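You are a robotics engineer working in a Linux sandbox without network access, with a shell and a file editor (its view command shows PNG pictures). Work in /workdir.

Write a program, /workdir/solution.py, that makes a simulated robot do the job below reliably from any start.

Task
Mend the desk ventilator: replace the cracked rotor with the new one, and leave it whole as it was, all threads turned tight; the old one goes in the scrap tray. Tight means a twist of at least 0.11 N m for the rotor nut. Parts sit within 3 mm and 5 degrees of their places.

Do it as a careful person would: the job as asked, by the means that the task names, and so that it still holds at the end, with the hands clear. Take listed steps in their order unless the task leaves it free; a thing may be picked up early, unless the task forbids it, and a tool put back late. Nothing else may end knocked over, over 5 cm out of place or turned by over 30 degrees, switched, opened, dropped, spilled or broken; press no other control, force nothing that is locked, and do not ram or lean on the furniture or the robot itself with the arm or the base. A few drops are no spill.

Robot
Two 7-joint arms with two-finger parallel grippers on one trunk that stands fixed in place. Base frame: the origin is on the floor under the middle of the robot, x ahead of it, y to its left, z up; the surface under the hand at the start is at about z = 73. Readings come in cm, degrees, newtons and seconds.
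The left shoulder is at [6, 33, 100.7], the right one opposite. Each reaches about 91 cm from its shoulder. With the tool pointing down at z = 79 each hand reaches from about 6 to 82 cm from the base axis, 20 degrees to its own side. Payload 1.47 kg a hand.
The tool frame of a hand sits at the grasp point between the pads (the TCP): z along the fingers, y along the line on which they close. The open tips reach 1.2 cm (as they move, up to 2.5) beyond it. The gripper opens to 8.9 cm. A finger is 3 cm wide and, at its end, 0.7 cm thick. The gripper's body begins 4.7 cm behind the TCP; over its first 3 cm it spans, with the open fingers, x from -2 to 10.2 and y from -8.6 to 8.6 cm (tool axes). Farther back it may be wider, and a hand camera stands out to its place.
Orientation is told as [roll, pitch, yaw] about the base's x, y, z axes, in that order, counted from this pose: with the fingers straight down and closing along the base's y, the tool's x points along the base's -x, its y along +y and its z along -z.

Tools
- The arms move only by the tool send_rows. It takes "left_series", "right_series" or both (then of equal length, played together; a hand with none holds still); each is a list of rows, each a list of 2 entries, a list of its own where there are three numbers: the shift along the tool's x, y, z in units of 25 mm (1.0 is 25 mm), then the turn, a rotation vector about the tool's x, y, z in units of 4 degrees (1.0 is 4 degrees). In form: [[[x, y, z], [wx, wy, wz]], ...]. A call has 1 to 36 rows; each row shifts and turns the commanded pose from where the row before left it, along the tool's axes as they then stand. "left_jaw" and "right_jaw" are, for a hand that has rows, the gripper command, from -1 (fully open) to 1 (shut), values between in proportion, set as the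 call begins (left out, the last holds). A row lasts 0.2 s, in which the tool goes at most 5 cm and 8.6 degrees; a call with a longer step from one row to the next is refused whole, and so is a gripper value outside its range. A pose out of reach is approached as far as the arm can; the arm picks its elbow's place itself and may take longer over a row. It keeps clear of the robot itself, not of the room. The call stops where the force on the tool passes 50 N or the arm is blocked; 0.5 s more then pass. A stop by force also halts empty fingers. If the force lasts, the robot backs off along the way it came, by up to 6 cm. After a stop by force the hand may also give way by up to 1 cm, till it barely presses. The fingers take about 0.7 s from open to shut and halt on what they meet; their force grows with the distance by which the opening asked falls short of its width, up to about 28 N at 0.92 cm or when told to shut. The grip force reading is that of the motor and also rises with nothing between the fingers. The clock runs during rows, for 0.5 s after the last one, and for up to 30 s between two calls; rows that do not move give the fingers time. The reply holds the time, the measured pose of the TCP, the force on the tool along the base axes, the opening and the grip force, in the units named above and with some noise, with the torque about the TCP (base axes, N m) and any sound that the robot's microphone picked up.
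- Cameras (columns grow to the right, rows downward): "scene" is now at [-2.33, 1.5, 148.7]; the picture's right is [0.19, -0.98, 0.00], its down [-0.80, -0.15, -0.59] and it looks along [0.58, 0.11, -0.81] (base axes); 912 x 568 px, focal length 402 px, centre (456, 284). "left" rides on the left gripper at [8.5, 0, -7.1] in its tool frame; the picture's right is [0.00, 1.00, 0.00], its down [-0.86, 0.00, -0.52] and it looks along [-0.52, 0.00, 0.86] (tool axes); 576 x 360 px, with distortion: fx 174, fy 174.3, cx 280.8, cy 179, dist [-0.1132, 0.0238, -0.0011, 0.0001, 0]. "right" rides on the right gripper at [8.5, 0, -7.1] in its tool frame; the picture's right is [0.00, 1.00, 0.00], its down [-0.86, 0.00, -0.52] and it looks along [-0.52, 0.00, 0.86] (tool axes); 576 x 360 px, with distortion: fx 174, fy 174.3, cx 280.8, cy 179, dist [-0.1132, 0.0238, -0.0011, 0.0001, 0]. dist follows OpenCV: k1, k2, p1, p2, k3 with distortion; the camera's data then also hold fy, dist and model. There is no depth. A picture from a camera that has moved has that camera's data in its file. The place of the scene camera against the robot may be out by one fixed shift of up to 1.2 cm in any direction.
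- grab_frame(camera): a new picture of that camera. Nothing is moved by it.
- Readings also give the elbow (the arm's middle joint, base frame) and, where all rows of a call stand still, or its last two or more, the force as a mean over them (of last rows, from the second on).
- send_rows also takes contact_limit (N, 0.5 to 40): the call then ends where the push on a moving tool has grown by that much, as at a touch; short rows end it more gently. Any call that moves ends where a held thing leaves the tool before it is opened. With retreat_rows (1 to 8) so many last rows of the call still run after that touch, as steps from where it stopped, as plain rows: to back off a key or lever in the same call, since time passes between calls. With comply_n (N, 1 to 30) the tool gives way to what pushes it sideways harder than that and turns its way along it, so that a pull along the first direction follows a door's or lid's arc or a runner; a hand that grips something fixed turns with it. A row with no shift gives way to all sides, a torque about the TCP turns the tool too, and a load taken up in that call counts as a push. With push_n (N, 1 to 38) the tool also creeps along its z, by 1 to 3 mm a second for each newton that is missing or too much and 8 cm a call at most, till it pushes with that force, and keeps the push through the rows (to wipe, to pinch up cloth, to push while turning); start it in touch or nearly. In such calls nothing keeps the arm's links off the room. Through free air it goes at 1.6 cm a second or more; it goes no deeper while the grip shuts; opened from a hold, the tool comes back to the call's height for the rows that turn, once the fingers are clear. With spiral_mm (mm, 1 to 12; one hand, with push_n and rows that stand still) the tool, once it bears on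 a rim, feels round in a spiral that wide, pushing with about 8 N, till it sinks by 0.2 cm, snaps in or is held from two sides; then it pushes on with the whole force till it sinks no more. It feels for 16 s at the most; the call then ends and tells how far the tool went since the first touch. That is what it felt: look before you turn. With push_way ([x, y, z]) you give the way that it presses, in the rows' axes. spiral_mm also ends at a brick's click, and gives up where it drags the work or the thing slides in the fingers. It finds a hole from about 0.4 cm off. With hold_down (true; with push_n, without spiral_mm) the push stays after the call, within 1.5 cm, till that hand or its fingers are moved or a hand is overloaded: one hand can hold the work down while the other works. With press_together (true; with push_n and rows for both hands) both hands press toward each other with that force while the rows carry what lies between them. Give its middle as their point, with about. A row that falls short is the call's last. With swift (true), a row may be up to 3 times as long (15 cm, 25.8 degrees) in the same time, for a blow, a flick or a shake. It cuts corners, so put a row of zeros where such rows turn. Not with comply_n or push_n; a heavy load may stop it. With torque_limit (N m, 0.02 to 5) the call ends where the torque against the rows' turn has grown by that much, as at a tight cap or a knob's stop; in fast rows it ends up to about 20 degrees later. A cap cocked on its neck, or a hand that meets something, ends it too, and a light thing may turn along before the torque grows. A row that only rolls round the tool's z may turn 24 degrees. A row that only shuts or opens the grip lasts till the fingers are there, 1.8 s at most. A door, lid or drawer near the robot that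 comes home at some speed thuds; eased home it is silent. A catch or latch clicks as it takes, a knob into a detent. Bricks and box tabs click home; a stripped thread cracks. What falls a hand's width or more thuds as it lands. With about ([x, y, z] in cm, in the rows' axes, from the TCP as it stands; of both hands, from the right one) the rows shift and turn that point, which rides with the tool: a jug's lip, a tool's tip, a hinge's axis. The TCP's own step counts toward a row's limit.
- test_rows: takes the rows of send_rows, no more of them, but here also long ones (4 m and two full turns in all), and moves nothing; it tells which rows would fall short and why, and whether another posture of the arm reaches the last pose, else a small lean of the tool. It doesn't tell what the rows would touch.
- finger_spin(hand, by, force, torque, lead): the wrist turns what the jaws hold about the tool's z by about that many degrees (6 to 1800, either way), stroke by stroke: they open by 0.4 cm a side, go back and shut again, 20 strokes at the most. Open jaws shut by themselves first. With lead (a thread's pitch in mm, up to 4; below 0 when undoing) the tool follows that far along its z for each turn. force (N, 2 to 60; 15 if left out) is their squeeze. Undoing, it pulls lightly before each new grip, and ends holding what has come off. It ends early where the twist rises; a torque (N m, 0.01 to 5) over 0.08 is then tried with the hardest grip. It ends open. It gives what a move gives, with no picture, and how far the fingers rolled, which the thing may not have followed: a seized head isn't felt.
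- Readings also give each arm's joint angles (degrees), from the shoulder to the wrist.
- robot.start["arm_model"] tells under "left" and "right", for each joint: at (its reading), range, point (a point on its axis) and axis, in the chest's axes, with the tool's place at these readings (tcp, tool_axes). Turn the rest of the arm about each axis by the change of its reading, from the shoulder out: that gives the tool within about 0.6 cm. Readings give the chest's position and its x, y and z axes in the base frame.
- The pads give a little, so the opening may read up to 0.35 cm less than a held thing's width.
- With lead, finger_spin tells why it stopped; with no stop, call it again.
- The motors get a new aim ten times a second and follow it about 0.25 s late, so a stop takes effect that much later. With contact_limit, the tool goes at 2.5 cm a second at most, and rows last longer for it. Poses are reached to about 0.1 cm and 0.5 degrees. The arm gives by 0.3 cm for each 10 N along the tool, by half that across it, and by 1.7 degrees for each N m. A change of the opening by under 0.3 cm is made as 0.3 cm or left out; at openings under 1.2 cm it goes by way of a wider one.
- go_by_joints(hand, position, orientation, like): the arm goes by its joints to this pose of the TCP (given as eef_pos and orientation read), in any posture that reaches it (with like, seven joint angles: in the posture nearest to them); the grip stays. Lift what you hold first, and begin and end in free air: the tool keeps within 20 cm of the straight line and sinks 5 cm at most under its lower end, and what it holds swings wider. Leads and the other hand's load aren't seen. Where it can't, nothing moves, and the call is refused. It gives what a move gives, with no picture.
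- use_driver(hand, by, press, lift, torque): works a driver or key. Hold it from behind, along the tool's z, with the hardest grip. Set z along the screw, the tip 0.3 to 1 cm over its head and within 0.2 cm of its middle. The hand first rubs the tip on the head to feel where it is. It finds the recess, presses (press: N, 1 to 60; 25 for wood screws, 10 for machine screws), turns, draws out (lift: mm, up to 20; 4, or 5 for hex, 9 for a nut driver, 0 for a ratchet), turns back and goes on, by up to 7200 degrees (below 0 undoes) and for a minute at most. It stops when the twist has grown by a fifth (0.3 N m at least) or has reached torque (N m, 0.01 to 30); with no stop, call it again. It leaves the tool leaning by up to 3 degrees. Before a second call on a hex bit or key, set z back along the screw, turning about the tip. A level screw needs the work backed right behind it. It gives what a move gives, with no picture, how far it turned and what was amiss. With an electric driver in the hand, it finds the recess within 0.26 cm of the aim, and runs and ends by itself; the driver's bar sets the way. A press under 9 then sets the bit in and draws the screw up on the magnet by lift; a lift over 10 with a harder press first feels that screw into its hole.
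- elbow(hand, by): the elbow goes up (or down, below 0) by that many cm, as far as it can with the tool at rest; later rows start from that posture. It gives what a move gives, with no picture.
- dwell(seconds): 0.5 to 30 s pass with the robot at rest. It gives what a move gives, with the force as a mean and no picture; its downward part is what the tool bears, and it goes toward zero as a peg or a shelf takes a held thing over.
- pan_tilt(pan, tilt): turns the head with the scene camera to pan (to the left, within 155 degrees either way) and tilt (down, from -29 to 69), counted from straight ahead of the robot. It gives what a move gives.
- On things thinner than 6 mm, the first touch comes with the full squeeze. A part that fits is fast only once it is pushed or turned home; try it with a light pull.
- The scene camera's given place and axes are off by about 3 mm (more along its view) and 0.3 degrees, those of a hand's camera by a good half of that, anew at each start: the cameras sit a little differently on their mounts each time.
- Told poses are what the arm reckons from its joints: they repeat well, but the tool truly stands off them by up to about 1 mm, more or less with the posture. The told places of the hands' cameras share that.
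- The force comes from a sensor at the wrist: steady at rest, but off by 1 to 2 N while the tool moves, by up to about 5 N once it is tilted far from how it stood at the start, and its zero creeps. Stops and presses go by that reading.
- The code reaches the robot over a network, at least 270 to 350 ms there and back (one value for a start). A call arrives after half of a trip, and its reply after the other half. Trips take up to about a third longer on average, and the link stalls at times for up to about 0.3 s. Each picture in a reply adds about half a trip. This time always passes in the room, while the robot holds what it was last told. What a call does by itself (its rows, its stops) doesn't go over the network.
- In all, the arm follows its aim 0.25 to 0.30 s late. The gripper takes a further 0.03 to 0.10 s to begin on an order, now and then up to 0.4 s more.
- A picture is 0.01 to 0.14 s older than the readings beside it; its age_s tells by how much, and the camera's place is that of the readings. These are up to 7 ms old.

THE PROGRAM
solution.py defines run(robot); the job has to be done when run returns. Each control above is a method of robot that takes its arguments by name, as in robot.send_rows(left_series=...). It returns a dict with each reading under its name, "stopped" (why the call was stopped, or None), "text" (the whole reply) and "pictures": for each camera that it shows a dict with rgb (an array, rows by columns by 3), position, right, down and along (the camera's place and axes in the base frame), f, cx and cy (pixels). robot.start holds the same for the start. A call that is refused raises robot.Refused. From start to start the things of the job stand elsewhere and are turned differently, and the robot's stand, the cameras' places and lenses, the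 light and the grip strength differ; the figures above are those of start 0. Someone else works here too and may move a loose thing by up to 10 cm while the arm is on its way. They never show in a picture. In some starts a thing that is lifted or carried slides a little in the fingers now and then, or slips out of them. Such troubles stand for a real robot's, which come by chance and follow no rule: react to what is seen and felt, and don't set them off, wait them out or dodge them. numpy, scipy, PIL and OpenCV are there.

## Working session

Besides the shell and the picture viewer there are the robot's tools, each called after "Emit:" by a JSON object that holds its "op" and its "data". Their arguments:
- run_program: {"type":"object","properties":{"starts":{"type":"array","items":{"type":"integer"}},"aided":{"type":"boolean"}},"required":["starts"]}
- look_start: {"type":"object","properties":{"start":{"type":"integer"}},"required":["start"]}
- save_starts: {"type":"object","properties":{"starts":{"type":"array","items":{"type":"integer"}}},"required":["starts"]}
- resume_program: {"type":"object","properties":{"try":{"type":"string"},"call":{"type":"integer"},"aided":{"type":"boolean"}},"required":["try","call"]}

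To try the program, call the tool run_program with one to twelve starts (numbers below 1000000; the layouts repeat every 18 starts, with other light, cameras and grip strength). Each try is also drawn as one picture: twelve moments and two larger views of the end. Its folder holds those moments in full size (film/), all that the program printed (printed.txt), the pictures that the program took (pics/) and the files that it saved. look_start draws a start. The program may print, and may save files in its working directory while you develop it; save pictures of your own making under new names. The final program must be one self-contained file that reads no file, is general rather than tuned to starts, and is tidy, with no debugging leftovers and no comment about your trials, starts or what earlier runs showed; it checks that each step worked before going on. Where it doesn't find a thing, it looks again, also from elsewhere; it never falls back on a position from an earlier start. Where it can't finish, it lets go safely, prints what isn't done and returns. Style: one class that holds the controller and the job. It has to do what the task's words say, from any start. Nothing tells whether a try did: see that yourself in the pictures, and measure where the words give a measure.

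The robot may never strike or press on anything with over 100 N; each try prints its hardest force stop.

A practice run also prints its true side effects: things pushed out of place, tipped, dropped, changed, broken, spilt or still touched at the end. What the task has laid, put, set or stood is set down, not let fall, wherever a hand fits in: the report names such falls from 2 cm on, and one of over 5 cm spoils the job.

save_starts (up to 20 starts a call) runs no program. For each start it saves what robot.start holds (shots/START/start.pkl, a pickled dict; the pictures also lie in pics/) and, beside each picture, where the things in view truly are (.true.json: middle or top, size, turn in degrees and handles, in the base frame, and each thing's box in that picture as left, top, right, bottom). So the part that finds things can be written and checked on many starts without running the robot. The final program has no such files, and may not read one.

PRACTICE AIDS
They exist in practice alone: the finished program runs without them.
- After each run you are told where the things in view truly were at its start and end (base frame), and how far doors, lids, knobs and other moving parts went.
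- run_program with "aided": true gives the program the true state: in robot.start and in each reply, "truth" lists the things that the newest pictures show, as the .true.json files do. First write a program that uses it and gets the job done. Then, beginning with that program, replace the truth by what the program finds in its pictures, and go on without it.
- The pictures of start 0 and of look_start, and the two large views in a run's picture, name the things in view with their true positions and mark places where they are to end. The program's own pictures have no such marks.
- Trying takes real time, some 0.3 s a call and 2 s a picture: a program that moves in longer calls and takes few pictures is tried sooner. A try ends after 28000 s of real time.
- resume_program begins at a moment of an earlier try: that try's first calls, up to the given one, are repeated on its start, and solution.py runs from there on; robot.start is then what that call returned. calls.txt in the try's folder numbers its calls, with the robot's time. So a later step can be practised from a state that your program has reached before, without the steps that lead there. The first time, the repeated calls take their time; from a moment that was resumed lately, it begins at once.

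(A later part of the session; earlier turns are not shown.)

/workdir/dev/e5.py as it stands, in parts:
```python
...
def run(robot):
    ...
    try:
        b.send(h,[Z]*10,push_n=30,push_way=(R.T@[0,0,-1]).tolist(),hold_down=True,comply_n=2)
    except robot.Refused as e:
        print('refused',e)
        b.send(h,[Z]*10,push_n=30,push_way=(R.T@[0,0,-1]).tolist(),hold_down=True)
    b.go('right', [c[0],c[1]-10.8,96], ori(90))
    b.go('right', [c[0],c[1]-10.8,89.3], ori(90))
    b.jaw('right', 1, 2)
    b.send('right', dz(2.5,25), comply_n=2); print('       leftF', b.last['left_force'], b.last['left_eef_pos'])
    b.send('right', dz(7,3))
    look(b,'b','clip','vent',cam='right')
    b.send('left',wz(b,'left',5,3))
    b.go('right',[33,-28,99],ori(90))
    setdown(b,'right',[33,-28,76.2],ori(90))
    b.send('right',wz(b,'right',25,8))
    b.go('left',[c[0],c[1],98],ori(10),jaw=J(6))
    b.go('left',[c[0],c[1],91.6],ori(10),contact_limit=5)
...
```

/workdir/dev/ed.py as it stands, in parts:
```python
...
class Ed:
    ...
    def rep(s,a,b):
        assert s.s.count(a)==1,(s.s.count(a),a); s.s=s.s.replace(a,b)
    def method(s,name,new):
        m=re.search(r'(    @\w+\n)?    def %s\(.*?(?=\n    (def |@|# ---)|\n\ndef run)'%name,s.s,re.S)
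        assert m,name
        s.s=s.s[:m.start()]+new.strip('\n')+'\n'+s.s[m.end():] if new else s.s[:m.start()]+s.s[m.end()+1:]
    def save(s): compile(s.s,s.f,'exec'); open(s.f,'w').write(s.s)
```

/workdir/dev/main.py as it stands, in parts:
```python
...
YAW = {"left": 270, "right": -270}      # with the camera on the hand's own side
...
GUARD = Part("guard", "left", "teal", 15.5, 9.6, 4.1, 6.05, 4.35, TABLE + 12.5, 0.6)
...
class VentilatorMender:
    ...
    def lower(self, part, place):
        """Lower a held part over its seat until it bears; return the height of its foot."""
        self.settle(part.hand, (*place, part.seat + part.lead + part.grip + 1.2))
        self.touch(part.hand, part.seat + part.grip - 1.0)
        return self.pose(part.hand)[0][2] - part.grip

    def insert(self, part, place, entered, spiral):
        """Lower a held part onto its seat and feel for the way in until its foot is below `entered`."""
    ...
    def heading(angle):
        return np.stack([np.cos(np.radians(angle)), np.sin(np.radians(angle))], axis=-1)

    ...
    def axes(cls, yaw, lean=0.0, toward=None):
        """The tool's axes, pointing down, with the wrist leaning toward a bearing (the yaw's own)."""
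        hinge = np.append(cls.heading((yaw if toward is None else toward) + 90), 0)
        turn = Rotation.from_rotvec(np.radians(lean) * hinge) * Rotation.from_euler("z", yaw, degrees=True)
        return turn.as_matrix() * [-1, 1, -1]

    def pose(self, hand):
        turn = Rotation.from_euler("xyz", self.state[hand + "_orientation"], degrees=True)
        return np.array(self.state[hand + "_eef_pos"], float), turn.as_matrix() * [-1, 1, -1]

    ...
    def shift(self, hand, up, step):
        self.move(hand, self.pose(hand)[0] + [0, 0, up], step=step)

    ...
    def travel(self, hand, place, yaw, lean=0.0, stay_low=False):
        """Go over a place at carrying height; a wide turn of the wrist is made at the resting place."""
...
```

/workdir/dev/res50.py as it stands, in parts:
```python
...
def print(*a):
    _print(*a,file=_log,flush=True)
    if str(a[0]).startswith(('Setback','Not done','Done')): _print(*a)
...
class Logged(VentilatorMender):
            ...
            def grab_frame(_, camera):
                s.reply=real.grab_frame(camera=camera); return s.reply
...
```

```bash
cd /workdir && sed -n 820,1190p solution.py
```

```text
            patch = grid[labels == label]
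            place = patch.mean(axis=0)
            extent = np.linalg.norm(patch - place, axis=1).max()
            if np.linalg.norm(place - guess) > within or extent > 1.4 * part.radius + 1.5:
                continue
            if twin and np.linalg.norm(place - self.places.get(twin.name, np.inf)) < twin.mark + 1.75:
                continue
            if foot != TABLE or self.lies_on_table(picture, np.append(place, height), part):
                found.append(place)
        return min(found, key=lambda place: np.linalg.norm(place - guess), default=None)

    def lies_on_table(self, picture, point, part):
        """Tell a loose part from things of its colour on the ventilator, on cans and on leaflets."""
        if np.linalg.norm(self.apparent(picture, point, RIM_HEIGHT) - self.centre) < 12.5:
            return False
        radii = part.radius + np.arange(1.2, 2.4, 0.2)
        rings = point[:2] + radii[:, None, None] * self.heading(np.arange(0, 360, 4))
        bare = self.mask(self.plan(picture, rings, point[2]), "table").mean()
        return bare > (0.45 if part.shape else 0.25) or self.among_blades(picture, point[:2], part)

    def among_blades(self, picture, place, part):
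        """Whether a small part has come to lie within the sweep of the loose new rotor."""
        reach = NEW_ROTOR.radius + 2.5
        return bool(part.shape) and self.see_part(picture, place, NEW_ROTOR, TABLE, reach) is not None

    def see_handle(self, picture, guess, part, foot, within):
        """Where a part is gripped: the middle of its patch, or the bore in a rotor's hub."""
        place = self.see_part(picture, guess, part, foot, within)
        if place is None or "rotor" not in part.name:
            return place
        bore, contrast = self.see_bore(picture, place, foot + part.mark, within=2.2, ring=0.8)
        return bore if contrast > 0.3 else None

    def see_bore(self, picture, guess, height, within, ring):
        """The dot near the guess that differs most from a ring round it, and by how much it is darker."""
        grid = self.grid(guess, within, 0.05)
        around = np.concatenate([[[0, 0]], ring * self.heading(np.arange(0, 360, 45))])
        light = [ndimage.gaussian_filter(np.log(self.plan(picture, grid + aside, height).max(axis=-1) + 8), 3)
                 for aside in around]
        contrast = np.min(light[1:], axis=0) - light[0]
        return grid[np.unravel_index(contrast.argmax(), contrast.shape)], contrast.max()

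    def see_mark(self, pictures, guess, part, foot):
        """Where the lines of sight to a part from two pictures meet."""
        places = [self.see_handle(picture, guess, part, foot, within=12.0) for picture in pictures]
        if any(place is None for place in places):
            return None
        eyes = np.array([picture["position"] for picture in pictures])
        ways = np.column_stack([places, [foot + part.mark] * 2]) - eyes
        lengths = np.linalg.lstsq(ways.T * [1, -1], eyes[1] - eyes[0], rcond=None)[0]
        first, second = eyes + lengths[:, None] * ways
        return (first + second) / 2 if np.linalg.norm(first - second) < 1.0 else None

    def see_face(self, pictures, place, part):
        """A wide part's place, foot and top: upside down, a guard's knob is low and a rotor's blades are high."""
        mark = self.see_mark(pictures, place, part, TABLE)
        raised = 0.0 if mark is None else mark[2] - part.mark - TABLE
        if raised > 1.0:
            return mark[:2], TABLE + raised, UP
        if raised < -1.5:
            return mark[:2], TABLE, DOWN
        if part.name == NEW_ROTOR.name:
            eye = pictures[1]["position"]
            blades = self.see_part(pictures[1], place, part, TABLE, within=4.0)
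            spread = np.linalg.norm(place - eye[:2]) / np.linalg.norm(blades - eye[:2])
            if (eye[2] - TABLE - part.mark) * (spread - 1) < 1.2:
                return place, TABLE, DOWN
        return place, TABLE, UP

    def see_lie(self, pictures, place, part):
        """A small part's place, foot and top: the way of lying that suits all pictures best."""
        lies = [(0, 0), (180, 0)] + [(part.tilt, way) for way in range(0, 360, 10)]
        turns = Rotation.from_euler("yz", lies, degrees=True).as_matrix()
        scores = np.zeros(len(lies))
        for picture in pictures:
            patch = self.see_part(picture, place, part, TABLE, within=1.5)
            if patch is not None:
                fits, middles = zip(*self.match_outlines(picture, patch, part, turns))
                scores += fits
        best = scores.argmax()
        return middles[best] if best else place, TABLE, turns[best][:, 2]

    def match_outlines(self, picture, patch, part, turns):
        """For each turn of a part, how well its outline and its bore suit the patch, and where it then lies."""
        height, half, cell = TABLE + part.mark, 3.0, 0.05
        grid = self.grid(patch, half, cell)
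        seen = ndimage.binary_fill_holes(self.mask(self.plan(picture, grid, height), part.colour))
        circle = self.heading(np.arange(0, 360, 15))
        drums = np.array([[(*(radius * way), level - 1.0) for way in circle for level in (bottom, top)]
                          for bottom, top, radius in part.shape])

        def outline(points):
            drawn = np.zeros(seen.shape, np.uint8)
            for drum in (self.apparent(picture, points, height) - patch + half) / cell:
                cv2.fillConvexPoly(drawn, cv2.convexHull(np.int32(drum[:, ::-1].round())), 1)
            return drawn > 0

        for turn in turns:
            points, top = drums @ turn.T, turn[:, 2]
            middle = np.append(patch, TABLE - points[..., 2].min())
            middle[:2] += patch - grid[outline(points + middle)].mean(axis=0)
            drawn = outline(points + middle)
            fit = (drawn & seen).sum() / (drawn | seen).sum()
            mouth = middle - top
            sight = picture["position"] - mouth
            if sight @ top < -0.3 * np.linalg.norm(sight):
                contrast = self.see_bore(picture, mouth[:2], mouth[2], within=0.4, ring=0.5)[1]
                fit += 0.06 if contrast > 0.15 else -0.06
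            yield fit, middle[:2]

    def see_rim(self, picture, guess):
        """The middle of the ventilator's rim, from its outer edge on the camera's side."""
        ways = self.heading(self.bearing_of(-picture["down"]) + np.arange(-110, 111, 2))
        middles = self.grid(guess, 11.0, 0.25).reshape(-1, 1, 2)
        inner, outer = (self.plan(picture, middles + (RIM_RADIUS + beyond) * ways[::2], RIM_HEIGHT).min(axis=-1)
                        for beyond in (-0.2, 0.35))
        step = np.mean(np.clip(np.log((inner + 8) / (outer + 8)), -0.6, 0.6) * (outer > 0), axis=1)
        middle = middles[step.argmax(), 0]
        radii = RIM_RADIUS + np.arange(-0.8, 0.8, 0.02)
        for _ in range(2):
            white = self.plan(picture, middle + radii[:, None, None] * ways, RIM_HEIGHT).min(axis=-1)
            slope = ndimage.gaussian_filter(white, (6, 0.7), order=(1, 0), mode="nearest")
            edge = radii[20:-20][slope[20:-20].argmin(axis=0)]
            fit = least_squares(lambda circle: ways @ circle[:2] + circle[2] - edge, [0, 0, RIM_RADIUS],
                                loss="cauchy", f_scale=0.05)
            middle = middle + fit.x[:2]
        return middle if step.max() > 0.2 and np.mean(abs(fit.fun) < 0.1) > 0.4 else None

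    def see_lug(self, picture, centre):
        """The bearing of the left lug, bare or with its clip on: it is redder than the table behind it."""
        angles, radii = np.arange(45, 135, 0.2), np.arange(10.5, 11.6, 0.1)
        light = np.log(self.plan(picture, centre + radii[:, None, None] * self.heading(angles), RIM_HEIGHT) + 8)
        level = np.median(light[..., 0] - 0.7 * light[..., 1], axis=0)
        labels, count = ndimage.label(level > np.percentile(level, 35) + 0.15)
        spans = [angles[labels == label] for label in range(1, count + 1)]
        bearings = [span.mean() for span in spans if 11 < np.ptp(span) < 22]
        if not bearings and self.bearing is None:
            raise RuntimeError("the ventilator's lug is not in sight")
        return min(bearings, key=lambda bearing: abs(bearing - (self.bearing or 90)), default=self.bearing)

    def see_tray(self, picture, guess, within):
        """The middle of the best match to a dark square of the tray's size."""
        cell, margin = 0.2, 16.0
        grid = self.grid(guess, within + margin, cell)
        dark = np.float32(self.mask(self.plan(picture, grid, TRAY_RIM), "dark"))
        offsets = self.grid((0, 0), margin, cell)
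        best = np.full(2, -1.0)
        for angle in range(0, 90, 5):
            beyond = abs(offsets @ self.heading(np.array([angle, angle + 90])).T).max(axis=-1) - TRAY_WIDTH / 2
            inside, around = beyond < 0, (beyond >= 0) & (beyond < 2.0)
            pattern = np.float32(inside / inside.sum() - around / around.sum())
            best = np.maximum(cv2.matchTemplate(dark, pattern, cv2.TM_CCORR), best if angle else -1)
        peak = np.array(np.unravel_index(best.argmax(), best.shape))
        return guess - within + peak * cell if best.max() > 0.5 else None

    # ---------------------------------------------------------------- geometry

    def peg(self, hand):
        return self.centre + SIDE[hand] * PEG_RADIUS * self.heading(self.bearing) + self.peg_shift[hand]

    @staticmethod
    def heading(angle):
        return np.stack([np.cos(np.radians(angle)), np.sin(np.radians(angle))], axis=-1)

    @staticmethod
    def bearing_of(way):
        return np.degrees(np.arctan2(way[1], way[0]))

    @staticmethod
    def between(first, second):
        return abs((first - second + 180) % 360 - 180)

    def toward_shoulder(self, hand, place):
        """The yaw at which the wrist joint is centred over a place."""
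        return SIDE[hand] * (SIDE[hand] * self.bearing_of(np.subtract(SHOULDER[hand], place[:2])) % 360)

    @staticmethod
    def strain(hand, places, margin=0.0):
        """By how much places are too near or far for an arm, too far across, or too close to the other hand."""
        reach, apart = (np.linalg.norm(places - spot[:2], axis=-1) for spot in (SHOULDER[hand], REST[OTHER[hand]]))
        excess = REACH[hand][0] - reach, reach - REACH[hand][1], -SIDE[hand] * places[..., 1] - 22.0, 18.0 - apart
        return np.maximum(0, np.max(excess, axis=0) + margin)

    @staticmethod
    def lean_for(place):
        """How far the left tool has to lean to reach a place."""
        beyond = np.linalg.norm(place - SHOULDER["left"]) - 68.0
        return np.degrees(np.arcsin(np.clip(beyond / WRIST, 0, 0.58)))

    def aside(self, part, place, yaw, lean):
        """Where a leaning tool stands to have a small part between its fingertips."""
        return place + bool(part.shape) * np.sign(lean) * self.heading(yaw)

    def crowding(self, part, point, axes):
        """How badly a hand that comes to this pose grazes the ventilator, the wall and the things around."""
        back = np.arange(0, ENTRY + 7.0, 1.5)[:, None, None]
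        swept = point + HAND @ axes.T - np.minimum(back, ENTRY) * axes[:, 2] + np.maximum(back - ENTRY, 0) * UP
        spots, heights = swept[..., :2], swept[..., 2] - TABLE
        off_lugs = np.min([np.linalg.norm(spots - self.peg(side), axis=-1) for side in SIDE], axis=0)
        off_axis = np.minimum(np.linalg.norm(spots - self.centre, axis=-1), off_lugs + RIM_RADIUS - LUG_RADIUS)
        lack = 4 * np.max(np.interp(heights, *OUTLINE) + 1.2 - off_axis, initial=0) ** 2
        leftmost, wall = spots[..., 1].max(), self.centre[1] + WALL
        lack += max(0.0, leftmost - max(wall - 15.0, point[1] + 7.0))
        lack += 10 * max(0.0, max(leftmost + 1.0, point[1] - WRIST * axes[1, 2] + 9.0) - wall)
        if part.shape:
            inside = np.minimum(0.5 - self.read(self.clutter, spots), CLUTTER_HEIGHT - heights)
            lack += 4 * inside.max(initial=0) ** 2
        if part.shape and self.chart is not None:
            weights = np.interp(heights[0], (3.0, 6.0, 13.0), (2.0, 0.12, 0.0))
            lack += np.clip(0.3 - self.read(self.chart, spots[0]), 0.0, 2.0) @ weights
        return lack

    def stance(self, part, place, hands, leans, wanted=None):
        """The hand, yaw and lean that reach a part on the table with ease and keep off everything else."""
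        def cost(choice):
            hand, yaw, lean = choice
            axes = self.axes(yaw, lean)
            point = np.append(self.aside(part, place, yaw, lean), TABLE + part.grip)
            lack = self.crowding(part, point, axes) + self.strain(hand, point[:2] - WRIST * axes[:2, 2])
            lack += (1 + lack) * sum(abs(np.prod(np.diag(axes.T @ missed))) ** 10 for spot, missed in self.misses
                                     if np.linalg.norm(spot - point) < ENTRY + 3.0)
            usual = SIDE[hand] * min(abs(YAW[hand]), abs(self.toward_shoulder(hand, place)) + 120)
            askew = self.between(yaw, usual if wanted is None else wanted)
            return lack + abs(lean) / 20 + askew / 200 + 0.5 * (hand != part.hand)
        return min(((hand, SIDE[hand] * yaw, lean) for hand in hands for lean in leans for yaw in range(0, 331, 15)
                    if abs(yaw - abs(self.toward_shoulder(hand, place))) < 160), key=cost)

    @classmethod
    def axes(cls, yaw, lean=0.0, toward=None):
        """The tool's axes, pointing down, with the wrist leaning toward a bearing (the yaw's own)."""
        hinge = np.append(cls.heading((yaw if toward is None else toward) + 90), 0)
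        turn = Rotation.from_rotvec(np.radians(lean) * hinge) * Rotation.from_euler("z", yaw, degrees=True)
        return turn.as_matrix() * [-1, 1, -1]

    def pose(self, hand):
        turn = Rotation.from_euler("xyz", self.state[hand + "_orientation"], degrees=True)
        return np.array(self.state[hand + "_eef_pos"], float), turn.as_matrix() * [-1, 1, -1]

    # ---------------------------------------------------------------- moving

    def call(self, control, **arguments):
        self.state = getattr(self.robot, control)(**arguments)
        for hand in filter(self.held.get, SIDE):
            self.check_grip(hand, self.held[hand])

    def send(self, hand, rows, **options):
        self.call("send_rows", **{hand + "_series": rows}, **options)

    def jaw(self, hand, gap):
        if abs(self.state[hand + "_finger_gap"] - gap) > 0.3:
            self.send(hand, [STILL], **{hand + "_jaw": 1 - gap / 4.44})

    def move(self, hand, point, axes=None, step=2.5, **options):
        """Go straight to a pose; only a move with a contact limit may be stopped short."""
        start, frame = self.pose(hand)
        way = np.subtract(point, start)
        turn = Rotation.from_matrix(frame.T @ (frame if axes is None else axes)).as_rotvec()
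        count = int(min(36, max(1, np.ceil(np.linalg.norm(way) / step), np.ceil(np.linalg.norm(turn) / 0.11))))
        rows = [[(way @ frame @ Rotation.from_rotvec(turn * i / count).as_matrix() / count / 2.5).tolist(),
                 (np.degrees(turn) / count / 4).tolist()] for i in range(count)]
        self.send(hand, rows, **options)
        if self.state["stopped"] and "contact_limit" not in options:
            self.yaw[hand] = None
            raise RuntimeError(self.state["stopped"])

    def shift(self, hand, up, step):
        self.move(hand, self.pose(hand)[0] + [0, 0, up], step=step)

    def back_off(self, hand, distance):
        point, axes = self.pose(hand)
        self.move(hand, point - distance * axes[:, 2], step=1.0)

    def approach(self, hand, point):
        """Go to a point near the work, ready to stop at a touch."""
        if np.linalg.norm(self.pose(hand)[0] - point) > 0.25:
            self.move(hand, point, self.aim[hand], step=0.5, contact_limit=8)
            if self.state["stopped"]:
                raise RuntimeError(f"the {hand} hand met something on its way")

    def settle(self, hand, point):
        """Approach a point and take out what is left of the error."""
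        self.approach(hand, point)
        for _ in range(2):
            error = np.subtract(point, self.pose(hand)[0])
            if np.linalg.norm(error) > 1.0:
                raise RuntimeError(f"the {hand} hand does not reach its place")
            if np.linalg.norm(error[:2]) < 0.06:
                break
            self.move(hand, point - 0.3 * error)

    def touch(self, hand, lowest):
        self.move(hand, (*self.pose(hand)[0][:2], lowest), step=0.2, contact_limit=2.5)
        if not self.state["stopped"]:
            raise RuntimeError("nothing was felt under the hand")

    def carrying_height(self, hand, place):
        """A small part is kept low on a way that runs well in front of the ventilator."""
        part, (point, axes) = self.held[hand], self.pose(hand)
        farthest = max(point[0], place[0]) + WRIST * np.linalg.norm(axes[:2, 2])
        return LOW_CARRY if part and part.shape and farthest < self.centre[0] - 16.5 else CARRY

    def rise(self, hand, height=CARRY):
        """Go up to a carrying height: first out from under the ventilator's rim, or in from the table's edge."""
        if self.pressing[hand] and not self.held[hand]:
            self.release(hand)
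        self.ease(hand)
        part, (point, axes) = self.held[hand], self.pose(hand)
        if point[2] < RIM_HEIGHT - 2.5:
            out = point[:2] - self.centre
            reach = max(ENTRY * np.linalg.norm(axes[:2, 2]), part.radius if part else 0)
            lack = PEG_RADIUS + LUG_RADIUS + reach - np.linalg.norm(out)
            if lack > 0 and part and not part.shape:
                self.move(hand, point + np.append(lack * out / np.linalg.norm(out), 4.0), step=1.0)
            elif lack > 0:
                self.back_off(hand, min(ENTRY, 2.5 * lack))
        elif part and part.shape and height > point[2] + 1.0 and point[0] < self.centre[0] - 24.0:
            self.move(hand, (self.centre[0] - 22.0, *point[1:]), step=2.0)
        up = height - self.pose(hand)[0][2]
        if up > 1.0:
            self.shift(hand, up, step=2.0)

    def travel(self, hand, place, yaw, lean=0.0, stay_low=False):
        """Go over a place at carrying height; a wide turn of the wrist is made at the resting place."""
        if self.yaw[hand] is None or abs(yaw - self.yaw[hand]) > 50:
            self.rest(hand)
            self.swing(hand, yaw)
        self.yaw[hand], self.aim[hand] = yaw, self.axes(yaw, lean)
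        height = self.carrying_height(hand, place)
        if np.linalg.norm(self.pose(hand)[0][:2] - place) > 1.0:
            self.rise(hand, height)
        elif stay_low:
            return
        self.move(hand, (*place, np.clip(self.pose(hand)[0][2], height, height + 2)), self.aim[hand])

    def at_rest(self, hand):
        return np.linalg.norm(self.pose(hand)[0] - REST[hand]) < 1.0

    def rest(self, hand):
        """Go to the resting place; by the joints if the posture is unknown or the elbow would swing out."""
        if not self.at_rest(hand):
            self.rise(hand)
            shoulder_turn, _, arm_twist = self.state[hand + "_joint angles"][:3]
            if self.yaw[hand] is not None and max(shoulder_turn, abs(arm_twist)) < 50:
                self.move(hand, REST[hand], self.axes(self.yaw[hand]))
            else:
                self.swing(hand, YAW[hand])

    def swing(self, hand, yaw, detours=(0.0, 14.0)):
        """Take up a yaw at the resting place, with the elbow up and the wrist well within its range.

        Where the joints find no way, the tool first goes straight there, and then ahead, to unfold the arm.
        """
        if yaw == self.yaw[hand] and self.at_rest(hand):
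            return
        self.yaw[hand] = None
        middle = abs(self.toward_shoulder(hand, REST[hand]))
        try:
            self.call("go_by_joints", hand=hand, position=list(REST[hand]),
                      orientation=[0, 0, (yaw + 180) % 360 - 180],
                      like=[180 - middle, -16, 0, 122, 0, 75, SIDE[hand] * yaw - middle])
        except self.robot.Refused:
            if not detours:
                raise
            upright = self.axes(self.bearing_of(self.pose(hand)[1][:, 1]) - 90)
            self.move(hand, np.add(REST[hand], (detours[0], 0, 0)), upright)
            self.swing(hand, yaw, detours[1:])
        self.yaw[hand] = yaw


def run(robot):
    VentilatorMender(robot).run()
```

View /workdir/runs/081_start94/film.png

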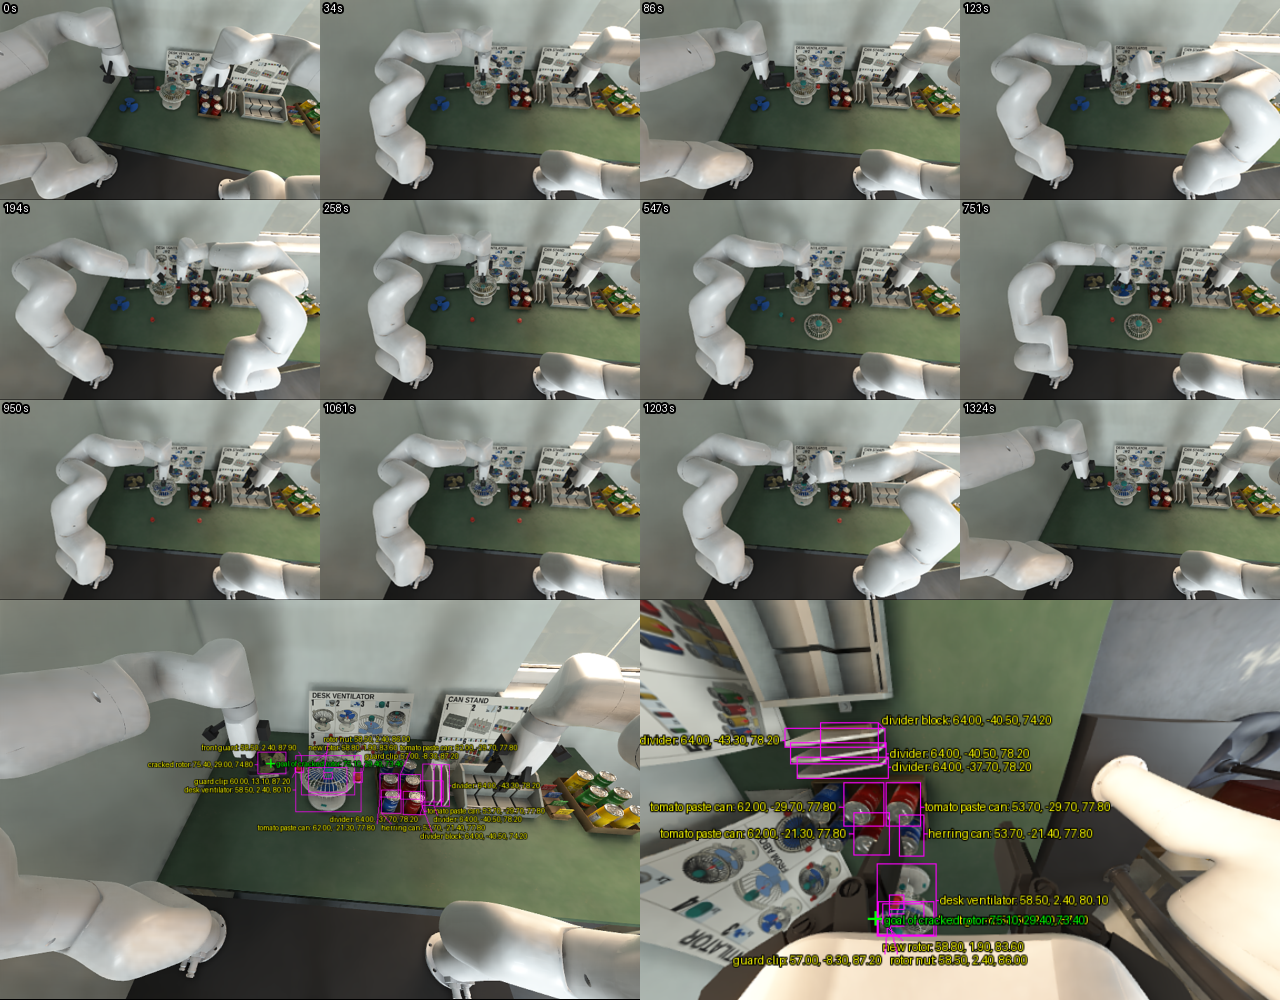

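```bash
cd /workdir && cat dev/tap.py; echo ------; cat dev/log.py; echo ------; cat dev/ed.py; echo -----; cat runs/081_start94/printed.txt; sed -n 255,300p runs/081_start94/calls.txt | cut -c1-220
```

```text
class Tap(VentilatorMender):
    def touch(s,hand,lowest):
        super().touch(hand,lowest); s.taps.append(round(s.pose(hand)[0][2]-91.55,1).item())
def run(robot):
    s=Tap(robot); h='left'
    s.aim[h]=s.axes(270); s.yaw[h]=270
    def true():
        r=robot.grab_frame(camera='left')
        return {t['name']:(t.get('centre'),t.get('tilt'),t['yaw']) for t in r['truth'] if t['name'] in ('rotor nut','front guard')}
    t=true(); print(s.pose(h)[0],t)
    c=s.pose(h)[0][:2]; s.centre=c.copy(); s.bearing=90
    best=c+np.subtract(t['rotor nut'][0],t['front guard'][0])[:2]
    for rr,b in ((0,0),(0.15,10),(0.15,130),(0.15,250),(0.25,70),(0.25,190),(0.25,310)):
        p=best+rr*s.heading(b) if rr else c
        s.taps=[]; s.held[h]=GUARD
        try: s.centre=p; s.seat_guard(); r='in'
        except RuntimeError as e: r=str(e)
        print((p-best).round(2),r,len(s.taps),s.taps,(s.pose(h)[0][:2]-best).round(2),true())
        if 'fingers' in r: break
        if r=='in' and p is c: best[:]=s.pose(h)[0][:2]
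        s.shift(h,1.5,0.3)
------


import pickle, sys
_log=open('log.txt','w'); _print=print
def print(*a):
    _print(*a,file=_log,flush=True)
    if str(a[0]).startswith(('Setback','Not done','Done')): _print(*a)
NAMES={'left clip':'guard clip','right clip':'guard clip','guard':'front guard','nut':'rotor nut','old rotor':'cracked rotor','new rotor':'new rotor'}
class Logged(VentilatorMender):
    n=0; truth=None; ncall=0
    def __init__(s, robot):
        super().__init__(robot); s.known={}; s.note(robot.start)
    def note(s, r):
        if not r.get('truth'): return
        new=r['truth']; keep=[]
        for t in s.truth or []:
            same=[n for n in new if n['name']==t['name']]
            if not same or (t['name']=='guard clip' and len(same)==1 and abs(same[0]['centre'][1]-t['centre'][1])>8): keep.append(t)
        s.truth=new+keep
    def true_xy(s, name, near=None):
        out=[]
        for t in s.truth or []:
            if t['name']==name:
                c=np.array(t.get('centre') or t['top'],float)
                if 'rotor' in name and 'nut' not in name: c[:2]-=0.6*s.heading(t['yaw'])
                out.append((c,t))
        if not out: return None,None
        return min(out,key=lambda o:0 if near is None else np.linalg.norm(o[0][:2]-near[:2]))
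    def call(s, control, **a):
        s.state=getattr(s.robot,control)(**a); s.ncall+=1; s.note(s.state)
        L=s.state; h=a.get('hand') or ('right' if 'right_series' in a else 'left')
        fr=[f.name for f in __import__('traceback').extract_stack()[:-1] if f.name not in('send','call','move','run','attempt','<module>') and hasattr(s,f.name)]
        opts={k:v for k,v in a.items() if k in('push_n','spiral_mm','by','torque')}
        extra=[l[:110] for l in L['text'].split('\n') if not l.startswith(('t:','left_','right_','chest','head','left joints','right joints','stops so'))]
        extra=['TOUCH' if 'changed by as much' in l else l for l in extra]
        p=s.held[h]; inh=''
        if p and s.truth:
            c,t=s.true_xy(NAMES[p.name],s.pose(h)[0])
            if c is not None: inh=' inhand %s tilt %s'%(np.round((c-s.pose(h)[0])@s.pose(h)[1],2).tolist(),t.get('tilt'))
        print(f"#{s.ncall} {L['t']} {'>'.join(fr)} {h[0]} {opts or ''} p={L[h+'_eef_pos']} o={L[h+'_orientation']} F={L[h+'_force']} Tz={L[h+'_wrist_torque'][2]} gap={L[h+'_finger_gap']} J={[round(j) for j in L[h+'_joint angles']]} E={round(L[h+'_elbow'][1])}{inh} {extra or ''}".replace(', ',','))
        for hand in filter(s.held.get, SIDE): s.check_grip(hand, s.held[hand])
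    def picture(s, camera):
        real=s.robot
        class Tap:
            def grab_frame(_, camera):
                s.reply=real.grab_frame(camera=camera); return s.reply
        s.robot=Tap()
        try: pic=super().picture(camera)
        finally: s.robot=real
        s.ncall+=1; s.note(s.reply); s.n+=1
        fr=[f.name for f in __import__('traceback').extract_stack()[:-1] if f.name not in('run','attempt','<module>') and hasattr(s,f.name)]
        raw=dict(s.reply['pictures'][camera]); rgb=raw.pop('rgb')
        raw['png']=cv2.imencode('.png',rgb)[1]
        pickle.dump(dict(pic=raw,cam=camera,where=fr,truth=s.reply.get('truth'),shift=s.camera_shift.get(camera),centre=s.centre,places=s.places,state={k:v for k,v in s.state.items() if k not in('pictures','truth','arm_model')}),open(f'p{s.n:03d}.pkl','wb'))
        print(f"#{s.ncall} PIC {s.n} {camera} {'>'.join(fr)}")
        for t in s.reply.get('truth') or []:
            if t['name']=='guard clip':
                old=s.known.setdefault('clips',[]); c=np.array(t['centre'])
                if not any(np.linalg.norm(o-c)<0.3 for o in old[-3:]): print('      CLIP',t['centre'],t['tilt']); old.append(c)
                continue
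            if 'centre' not in t and t['name']!='scrap': continue
            c=np.array(t.get('centre') or t['top']); k=t['name']
            if k in NAMES.values() or k in('scrap','desk ventilator'):
                o=s.known.get(k)
                if o is not None and (np.linalg.norm(o[0]-c)>0.25 or (k=='desk ventilator' and abs(o[1]-t['yaw'])>1)): print('      CHANGED',k,o[0].tolist(),o[1],'->',c.tolist(),t['yaw'],t.get('tilt'))
                s.known[k]=(c,t['yaw'])
        return pic
    def see_lie(s,pictures,place,part):
        m,foot,top=super().see_lie(pictures,place,part)
        c,t=s.true_xy(NAMES[part.name],place)
        print('      LIE',part.name,m.round(2),top.round(2),'true',None if c is None else (c.tolist(),t['tilt'],t['yaw']))
        return m,foot,top
    def see_face(s,pictures,place,part):
        r=super().see_face(pictures,place,part); c,t=s.true_xy(NAMES[part.name],place)
        print('      FACE',part.name,r,'true',None if c is None else (c.tolist(),t.get('tilt'))); return r
    def see_mark(s,pictures,guess,part,foot):
        m=super().see_mark(pictures,guess,part,foot); c,t=s.true_xy(NAMES[part.name],guess)
        print('      MARK',part.name,None if m is None else m.round(2),'true',None if c is None else (c.tolist(),t.get('tilt'))); return m
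    def find_loose(s,part,leans):
        f=super().find_loose(part,leans); c,t=s.true_xy(NAMES[part.name],f.place)
        print('      FIND',part.name,f.hand,round(f.yaw),f.lean,f.place.round(2),round(f.foot,2),np.round(f.top,1),'true',None if c is None else (c.tolist(),t.get('tilt'))); return f
Main=Logged
def run(robot):
    Main(robot).run()
------
import re
class Ed:
    def __init__(s,f='/workdir/dev/main.py'): s.f=f; s.s=open(f).read()
    def rep(s,a,b):
        assert s.s.count(a)==1,(s.s.count(a),a); s.s=s.s.replace(a,b)
    def method(s,name,new):
        m=re.search(r'(    @\w+\n)?    def %s\(.*?(?=\n    (def |@|# ---)|\n\ndef run)'%name,s.s,re.S)
        assert m,name
        s.s=s.s[:m.start()]+new.strip('\n')+'\n'+s.s[m.end():] if new else s.s[:m.start()]+s.s[m.end()+1:]
    def save(s): compile(s.s,s.f,'exec'); open(s.f,'w').write(s.s)
-----
Setback in 'fit the guard': the guard does not go onto its seat
Setback in 'fit the guard': the guard does not go onto its seat
Done.
255 912.5 s send_rows
256 912.9 s grab_frame
257 915.9 s send_rows
258 917.1 s send_rows
259 918.2 s send_rows
260 920.4 s send_rows
261 922.4 s send_rows
262 925.0 s send_rows
263 928.1 s send_rows
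264 929.8 s send_rows
265 932.5 s send_rows
266 950.1 s send_rows
267 954.0 s send_rows
268 956.3 s send_rows
269 960.3 s send_rows
270 962.0 s send_rows
271 963.4 s send_rows
272 963.7 s grab_frame
273 967.2 s send_rows
274 968.9 s send_rows
275 972.4 s send_rows
276 975.5 s send_rows
277 976.8 s send_rows
278 978.4 s send_rows
279 980.7 s send_rows
280 984.4 s send_rows
281 988.1 s send_rows
282 990.4 s send_rows
283 990.8 s grab_frame
284 991.4 s grab_frame
285 995.2 s send_rows
286 995.5 s grab_frame
287 998.0 s send_rows
288 1002.7 s send_rows
289 1003.1 s grab_frame
290 1004.6 s send_rows
291 1007.4 s send_rows
292 1009.3 s send_rows
293 1011.4 s send_rows
294 1014.0 s send_rows
295 1017.1 s send_rows
296 1018.9 s send_rows
297 1021.5 s send_rows
298 1039.1 s send_rows
299 1043.0 s send_rows
300 1060.6 s send_rows
```

```bash
cd /workdir && ls runs | tail -20; for r in runs/08[5-7]*; do echo == $r; cut -c1-200 $r/printed.txt | head -30; done
```

```text
079_start88
080_start55513
081_start100
081_start101
081_start102
081_start103
081_start92
081_start93
081_start94
081_start95
081_start96
081_start97
081_start98
081_start99
082_start88
083_start94
084_start101
085_start94
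086_start101
087_start88
== runs/085_start94
[58.69  3.13 93.32] {'front guard': ([58.7, 3.1, 89.2], 0, -92.0), 'rotor nut': ([58.7, 3.1, 86.0], 0, -81.0)}
[0. 0.] in 6 [0.5, 1.1, 1.1, 1.1, 1.1, 0.5] [-0.01  0.04] {'front guard': ([58.7, 3.1, 87.9], 0, -92.0), 'rotor nut': ([58.7, 3.1, 86.0], 0, -81.0)}
[0.15 0.03] in 6 [0.5, 1.1, 1.1, 1.1, 1.1, 0.5] [0.16 0.  ] {'front guard': ([58.8, 3.1, 88.0], 0, -91.0), 'rotor nut': ([58.7, 3.1, 86.0], 0, -81.0)}
[-0.1   0.11] in 8 [1.1, 1.1, 1.1, 1.1, 1.1, 1.0, 1.1, 0.5] [-0.05  0.02] {'front guard': ([58.6, 3.1, 88.0], 0, -91.0), 'rotor nut': ([58.7, 3.1, 86.0], 0, -81.0)}
[-0.05 -0.14] in 9 [0.5, 1.1, 1.0, 1.1, 1.1, 1.1, 1.0, 1.1, 0.5] [ 0.1  -0.07] {'front guard': ([58.7, 3.1, 88.0], 0, -92.0), 'rotor nut': ([58.7, 3.1, 86.0], 0, -81.0)}
[0.09 0.23] in 29 [1.0, 1.1, 1.1, 1.0, 1.0, 1.0, 1.0, 0.9, 1.0, 1.1, 1.0, 1.0, 1.0, 1.1, 1.1, 0.9, 1.0, 1.2, 1.2, 1.0, 0.8, 1.1, 1.2, 1.2, 1.0, 1.1, 1.1, 1.1, 0.5] [0.12 0.  ] {'front guard': ([58.8, 
[-0.25 -0.04] in 14 [1.1, 1.0, 1.1, 1.1, 1.1, 1.1, 1.1, 1.1, 1.1, 1.1, 1.0, 1.0, 1.0, 0.5] [0.   0.01] {'front guard': ([58.7, 3.1, 87.9], 0, -91.0), 'rotor nut': ([58.7, 3.1, 86.0], 0, -81.0)}
[ 0.16 -0.19] the guard does not go onto its seat 35 [1.1, 1.2, 1.0, 1.1, 1.2, 1.0, 1.1, 1.0, 1.1, 1.0, 1.1, 1.0, 1.0, 1.1, 1.0, 1.1, 1.0, 1.0, 1.0, 1.0, 1.0, 1.1, 1.1, 1.0, 0.8, 1.0, 1.1, 1.1, 1.1, 1
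== runs/086_start101
[58.74 -1.92 93.36] {'front guard': ([58.8, -1.9, 89.2], 0, -97.0), 'rotor nut': ([58.8, -1.9, 86.1], 0, -84.0)}
[0. 0.] in 6 [0.6, 1.2, 1.2, 1.2, 1.2, 0.5] [ 0.07 -0.03] {'front guard': ([58.8, -1.9, 87.9], 0, -97.0), 'rotor nut': ([58.8, -1.9, 86.1], 0, -84.0)}
[0.15 0.03] in 10 [1.2, 1.2, 1.2, 1.2, 1.2, 1.2, 1.1, 1.1, 1.2, 0.6] [-0.02  0.01] {'front guard': ([58.8, -1.9, 88.0], 0, -97.0), 'rotor nut': ([58.8, -1.9, 86.1], 0, -84.0)}
[-0.1   0.11] in 8 [1.2, 1.2, 1.2, 1.2, 1.2, 1.2, 1.1, 0.6] [-0.09  0.03] {'front guard': ([58.8, -1.9, 88.0], 0, -98.0), 'rotor nut': ([58.8, -1.9, 86.1], 0, -84.0)}
[-0.05 -0.14] in 17 [1.2, 1.2, 1.2, 1.2, 1.3, 1.2, 1.3, 1.2, 1.3, 1.3, 1.3, 1.3, 1.3, 1.4, 1.4, 1.3, 0.8] [0.06 0.05] {'front guard': ([58.8, -1.8, 88.0], 0, -98.0), 'rotor nut': ([58.8, -1.9, 86.1], 
[0.09 0.23] the guard is not in the fingers 7 [1.3, 1.3, 1.3, 1.3, 1.3, 1.3, 1.3] [ 0.25 -0.04] {'front guard': ([58.8, -1.9, 87.9], 0, -98.0), 'rotor nut': ([58.8, -1.9, 86.1], 0, -85.0)}
== runs/087_start88
[58.58 -1.96 93.41] {'front guard': ([58.6, -1.9, 89.8], 0, -89.0), 'rotor nut': ([58.7, -1.9, 86.0], 0, -59.0)}
[-0.1  0. ] in 8 [0.5, 0.6, 0.5, 0.6, 0.8, 0.8, 0.7, 0.2] [-0.04 -0.07] {'front guard': ([58.6, -2.0, 88.0], 0, -87.0), 'rotor nut': ([58.7, -1.9, 86.0], 0, -59.0)}
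[0.15 0.03] in 10 [0.7, 0.8, 0.8, 0.9, 0.9, 0.9, 0.9, 0.9, 0.9, 0.3] [ 0.09 -0.04] {'front guard': ([58.7, -2.0, 88.0], 0, -85.0), 'rotor nut': ([58.7, -1.9, 86.0], 0, -59.0)}
[-0.1   0.11] in 6 [1.2, 1.2, 1.1, 1.2, 1.2, 0.6] [0.01 0.08] {'front guard': ([58.7, -1.9, 88.0], 0, -83.0), 'rotor nut': ([58.7, -1.9, 86.0], 0, -59.0)}
[-0.05 -0.14] the guard does not go onto its seat 35 [1.1, 1.1, 1.2, 1.1, 1.2, 1.2, 1.1, 1.1, 1.1, 1.1, 1.2, 1.2, 1.2, 1.2, 1.2, 1.1, 1.1, 1.2, 1.1, 1.2, 1.1, 1.2, 1.1, 1.2, 1.1, 1.2, 1.2, 1.2, 1.2, 1
[0.09 0.23] in 13 [1.2, 1.2, 1.2, 1.1, 1.2, 1.1, 1.2, 1.1, 1.1, 1.1, 1.2, 1.2, 0.6] [0.09 0.06] {'front guard': ([58.7, -1.9, 88.0], 0, -83.0), 'rotor nut': ([58.7, -1.9, 86.0], 0, -59.0)}
[-0.25 -0.04] the guard does not go onto its seat 35 [1.2, 1.2, 1.4, 1.4, 1.5, 1.4, 1.3, 1.4, 1.3, 1.4, 1.4, 1.3, 1.4, 1.3, 1.4, 1.4, 1.3, 1.3, 1.3, 1.3, 1.3, 1.3, 1.4, 1.4, 1.3, 1.3, 0.9, 1.4, 1.3, 1
[ 0.16 -0.19] the guard does not go onto its seat 35 [1.4, 1.6, 1.4, 1.4, 1.7, 1.5, 1.6, 1.5, 1.5, 1.6, 1.4, 1.5, 1.5, 1.5, 1.5, 1.5, 1.5, 1.5, 1.5, 1.5, 1.4, 1.5, 1.3, 1.5, 1.4, 1.3, 1.7, 1.5, 1.5, 1
```

```bash
cd /workdir && cp dev/main.py dev/main_v11taps.py && python - <<'E'
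import sys; sys.path.insert(0,'dev')
from ed import Ed
e=Ed()
e.method('seat_guard','''
    def seat_guard(self):
        """Lower the held guard past the rim's lip, whose height is felt, as the guard may have slid in the fingers."""
        self.travel("left", self.centre, YAW["left"])
        if self.lower(GUARD, self.centre) > GUARD.seat + 0.2:
            lip = min(self.lower(GUARD, self.centre + 0.5 * self.heading(way)) for way in range(0, 360, 90))
            self.insert(GUARD, self.centre, max(GUARD.seat + 0.2, lip - GUARD.lead / 2), spiral=3)
''')
e.rep("GOLDEN_ANGLE = 137.5\n","")
e.save()
E
cat > dev/tap2.py <<'E'

class Tap(VentilatorMender):
    def touch(s,hand,lowest):
        super().touch(hand,lowest); s.taps.append(round(s.pose(hand)[0][2]-91.55,1).item())
    def send(s,hand,rows,**o):
        super().send(hand,rows,**o)
        if 'spiral_mm' in o: s.taps.append(('S',round(s.pose(hand)[0][2]-91.55,1).item(),s.state['left_force']))
def run(robot):
    s=Tap(robot); h='left'
    s.aim[h]=s.axes(270); s.yaw[h]=270
    def true():
        r=robot.grab_frame(camera='left')
        return {t['name']:(t.get('centre'),t.get('tilt'),t['yaw']) for t in r['truth'] if t['name'] in ('rotor nut','front guard')}
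    t=true(); print(s.pose(h)[0],t)
    c=s.pose(h)[0][:2]; s.centre=c.copy(); s.bearing=90
    for rr,b in ((0,0),(0.15,10),(0.15,130),(0.15,250),(0.25,70),(0.25,190),(0.25,310)):
        t=true()
        best=s.pose(h)[0][:2]+np.subtract(t['rotor nut'][0],t['front guard'][0])[:2]
        p=best+rr*s.heading(b) if rr else c
        s.taps=[]; s.held[h]=GUARD
        try: s.centre=p; s.seat_guard(); r='in'
        except RuntimeError as e: r=str(e)
        print((p-best).round(2),r,len(s.taps),s.taps,(s.pose(h)[0][:2]-best).round(2),true())
        if 'fingers' in r: break
        s.shift(h,1.5,0.3)
E
cat dev/main.py dev/tap2.py > solution.py
```

```text
(no output)
```

Emit:
{"op": "resume_program", "data": {"try": "081_start94", "call": 264, "aided": true}}

```text
start 94: the program ran to its end; ended at 1106 s after 93 calls; force stops 0; side effects: none; picture: runs/088_start94/film.png
truly, at the start (base frame, cm): new rotor middle [49.2, 34.8, 74.4], turned -109.0 degrees; front guard middle [59.0, 3.0, 87.9], turned -90.0 degrees; rotor nut middle [59.0, 3.0, 86.0], turned -90.0 degrees; guard clip middle [59.0, 13.8, 87.2], turned -90.0 degrees; guard clip middle [59.0, -7.8, 87.2], turned -90.0 degrees; cracked rotor middle [59.0, 2.4, 83.6], turned -90.0 degrees; scrap top [75.1, 29.4, 73.4], turned -77.0 degrees; herring can middle [53.7, -21.4, 77.8], turned -56.0 degrees; tomato paste can middle [53.7, -29.7, 77.8], turned -73.0 degrees; tomato paste can middle [62.0, -21.3, 77.8], turned -100.0 degrees; desk ventilator middle [59.0, 3.0, 80.1], turned -90.0 degrees; tomato paste can middle [62.0, -29.7, 77.8], turned -88.0 degrees; card tray middle [62.0, -25.5, 74.7], turned -90.0 degrees; herring can middle [70.3, -21.3, 77.8], turned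 -140.0 degrees; herring can middle [70.3, -29.6, 77.8], turned -139.0 degrees; divider middle [64.0, -37.7, 78.2], turned -90.0 degrees
truly, at the end (base frame, cm): new rotor middle [59.1, 2.4, 83.6], turned -50.0 degrees; front guard middle [58.8, 3.0, 88.4], turned -80.0 degrees; rotor nut middle [58.6, 2.8, 86.0], turned -84.0 degrees; guard clip middle [38.1, 9.0, 74.0], turned -90.0 degrees; guard clip middle [40.1, -24.1, 74.0], turned -90.0 degrees; cracked rotor middle [75.4, 29.0, 74.8], turned -64.0 degrees; scrap top [75.1, 29.4, 73.4], turned -77.0 degrees; desk ventilator middle [58.6, 2.8, 80.1], turned -93.0 degrees; tomato paste can middle [62.0, -21.3, 77.8], turned -100.0 degrees; herring can middle [53.7, -21.4, 77.8], turned -56.0 degrees; tomato paste can middle [53.7, -29.7, 77.8], turned -73.0 degrees; herring can middle [70.3, -21.3, 77.8], turned -140.0 degrees; leaflet middle [86.2, -8.8, 86.3], turned -88.0 degrees; divider middle [64.0, -43.3, 78.2], turned -90.0 degrees; divider middle [64.0, -40.5, 78.2], turned -90.0 degrees; divider middle [64.0, -37.7, 78.2], turned -90.0 degrees
[58.69  3.13 93.32] {'front guard': ([58.7, 3.1, 89.2], 0, -92.0), 'rotor nut': ([58.7, 3.1, 86.0], 0, -81.0)}
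[0. 0.] in 6 [0.5, 1.1, 1.1, 1.1, 1.1, 0.5] [0.05 0.02] {'front guard': ([58.7, 3.1, 87.9], 0, -92.0), 'rotor nut': ([58.7, 3.1, 86.0], 0, -81.0)}
[0.15 0.03] in 7 [1.0, 1.2, 1.1, 1.1, 1.1, 1.2, ('S', 0.6, [1.4, -0.8, 0.6])] [0.01 0.01] {'front guard': ([58.6, 3.0, 88.1], 1, -82.0), 'rotor nut': ([58.7, 3.0, 86.0], 0, -81.0)}
[-0.1   0.11] in 7 [0.9, 1.0, 1.3, 1.4, 1.4, 1.1, ('S', 0.5, [-1.1, 1.9, 1.5])] [ 0.05 -0.18] {'front guard': ([58.7, 2.9, 88.0], 0, -83.0), 'rotor nut': ([58.7, 2.9, 86.0], 0, -82.0)}
[-0.05 -0.14] in 7 [1.2, 1.1, 1.1, 1.3, 1.3, 1.0, ('S', 0.6, [-3.5, 2.8, 2.5])] [ 0.03 -0.04] {'front guard': ([58.7, 2.9, 88.0], 0, -81.0), 'rotor nut': ([58.6, 2.8, 86.0], 0, -84.0)}
[0.09 0.23] the guard is not in the fingers 1 [0.9] [0.51 0.25] {'front guard': ([58.8, 3.0, 88.4], 3, -80.0), 'rotor nut': ([58.6, 2.8, 86.0], 0, -84.0)}
```

Emit:
{"op": "resume_program", "data": {"try": "077_start88", "call": 263, "aided": true}}

```text
start 88: the program ran to its end; ended at 1119 s after 112 calls; force stops 0; side effects: cf guard is still touched; picture: runs/089_start88/film.png
truly, at the start (base frame, cm): new rotor middle [38.7, 17.6, 74.4], turned 100.0 degrees; front guard middle [59.0, -2.0, 87.9], turned -90.0 degrees; rotor nut middle [59.0, -2.0, 86.0], turned -90.0 degrees; guard clip middle [59.0, 8.8, 87.2], turned -90.0 degrees; guard clip middle [59.0, -12.8, 87.2], turned -90.0 degrees; cracked rotor middle [59.0, -2.6, 83.6], turned -90.0 degrees; scrap top [74.3, 26.2, 73.4], turned -124.0 degrees; herring can middle [53.7, -26.3, 77.8], turned -56.0 degrees; desk ventilator middle [59.0, -2.0, 80.1], turned -90.0 degrees; tomato paste can middle [53.7, -34.6, 77.8], turned -73.0 degrees; tomato paste can middle [62.0, -26.3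, 77.8], turned -100.0 degrees
truly, at the end (base frame, cm): new rotor middle [58.3, -1.0, 83.6], turned 101.0 degrees; front guard middle [58.3, -1.6, 89.6], turned -88.0 degrees; rotor nut middle [58.4, -1.6, 86.0], turned -59.0 degrees; guard clip middle [38.0, 3.6, 74.0], turned -120.0 degrees; guard clip middle [40.6, -27.0, 74.0], turned -89.0 degrees; cracked rotor middle [74.8, 25.6, 74.8], turned -62.0 degrees; scrap top [74.3, 26.2, 73.4], turned -124.0 degrees; desk ventilator middle [58.4, -1.6, 80.1], turned -90.0 degrees; tomato paste can middle [53.7, -34.6, 77.8], turned -73.0 degrees; tomato paste can middle [62.0, -26.3, 77.8], turned -100.0 degrees; herring can middle [53.7, -26.3, 77.8], turned -56.0 degrees; herring can middle [70.3, -26.3, 77.8], turned -140.0 degrees; leaflet middle [85.5, -16.8, 86.3], turned -90.0 degrees; tomato paste can middle [62.0, -34.6, 77.8], turned -88.0 degrees; divider middle [64.0, -42.7, 78.2], turned -90.0 degrees; divider middle [64.0, -45.5, 78.2], turned -90.0 degrees
[58.58 -1.96 93.41] {'front guard': ([58.6, -1.9, 89.8], 0, -89.0), 'rotor nut': ([58.7, -1.9, 86.0], 0, -59.0)}
[-0.1  0. ] in 1 [0.0] [-0.02 -0.03] {'front guard': ([58.7, -1.9, 87.9], 0, -90.0), 'rotor nut': ([58.7, -1.9, 86.0], 0, -59.0)}
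[0.15 0.03] in 1 [0.0] [0.15 0.05] {'front guard': ([58.8, -1.9, 87.9], 0, -90.0), 'rotor nut': ([58.7, -1.9, 86.0], 0, -59.0)}
[-0.1   0.11] in 1 [0.0] [-0.    0.15] {'front guard': ([58.7, -1.8, 87.9], 0, -90.0), 'rotor nut': ([58.7, -1.9, 86.0], 0, -59.0)}
[-0.05 -0.14] in 7 [0.6, 0.6, 0.5, 0.7, 0.6, 0.5, ('S', 0.1, [2.9, -1.2, 0.1])] [-0.28 -0.03] {'front guard': ([58.4, -2.0, 87.9], 0, -90.0), 'rotor nut': ([58.5, -1.9, 86.0], 0, -61.0)}
[0.09 0.23] in 7 [0.5, 0.7, 0.4, 0.7, 0.4, 0.4, ('S', 0.1, [3.6, -3.8, 1.3])] [-0.03  0.27] {'front guard': ([58.4, -1.8, 88.0], 0, -88.0), 'rotor nut': ([58.5, -1.8, 86.0], 0, -61.0)}
[-0.25 -0.04] in 7 [0.5, 0.4, 0.5, 0.5, 0.6, 0.5, ('S', -0.1, [0.0, -0.8, 0.3])] [-0.14  0.06] {'front guard': ([58.3, -1.7, 88.0], 0, -88.0), 'rotor nut': ([58.4, -1.6, 86.0], 0, -59.0)}
[ 0.16 -0.19] in 7 [0.5, 0.5, 0.6, 0.5, 0.5, 0.5, ('S', -0.1, [0.2, -0.2, 0.6])] [-0.08  0.  ] {'front guard': ([58.3, -1.6, 88.0], 0, -88.0), 'rotor nut': ([58.4, -1.6, 86.0], 0, -59.0)}
```

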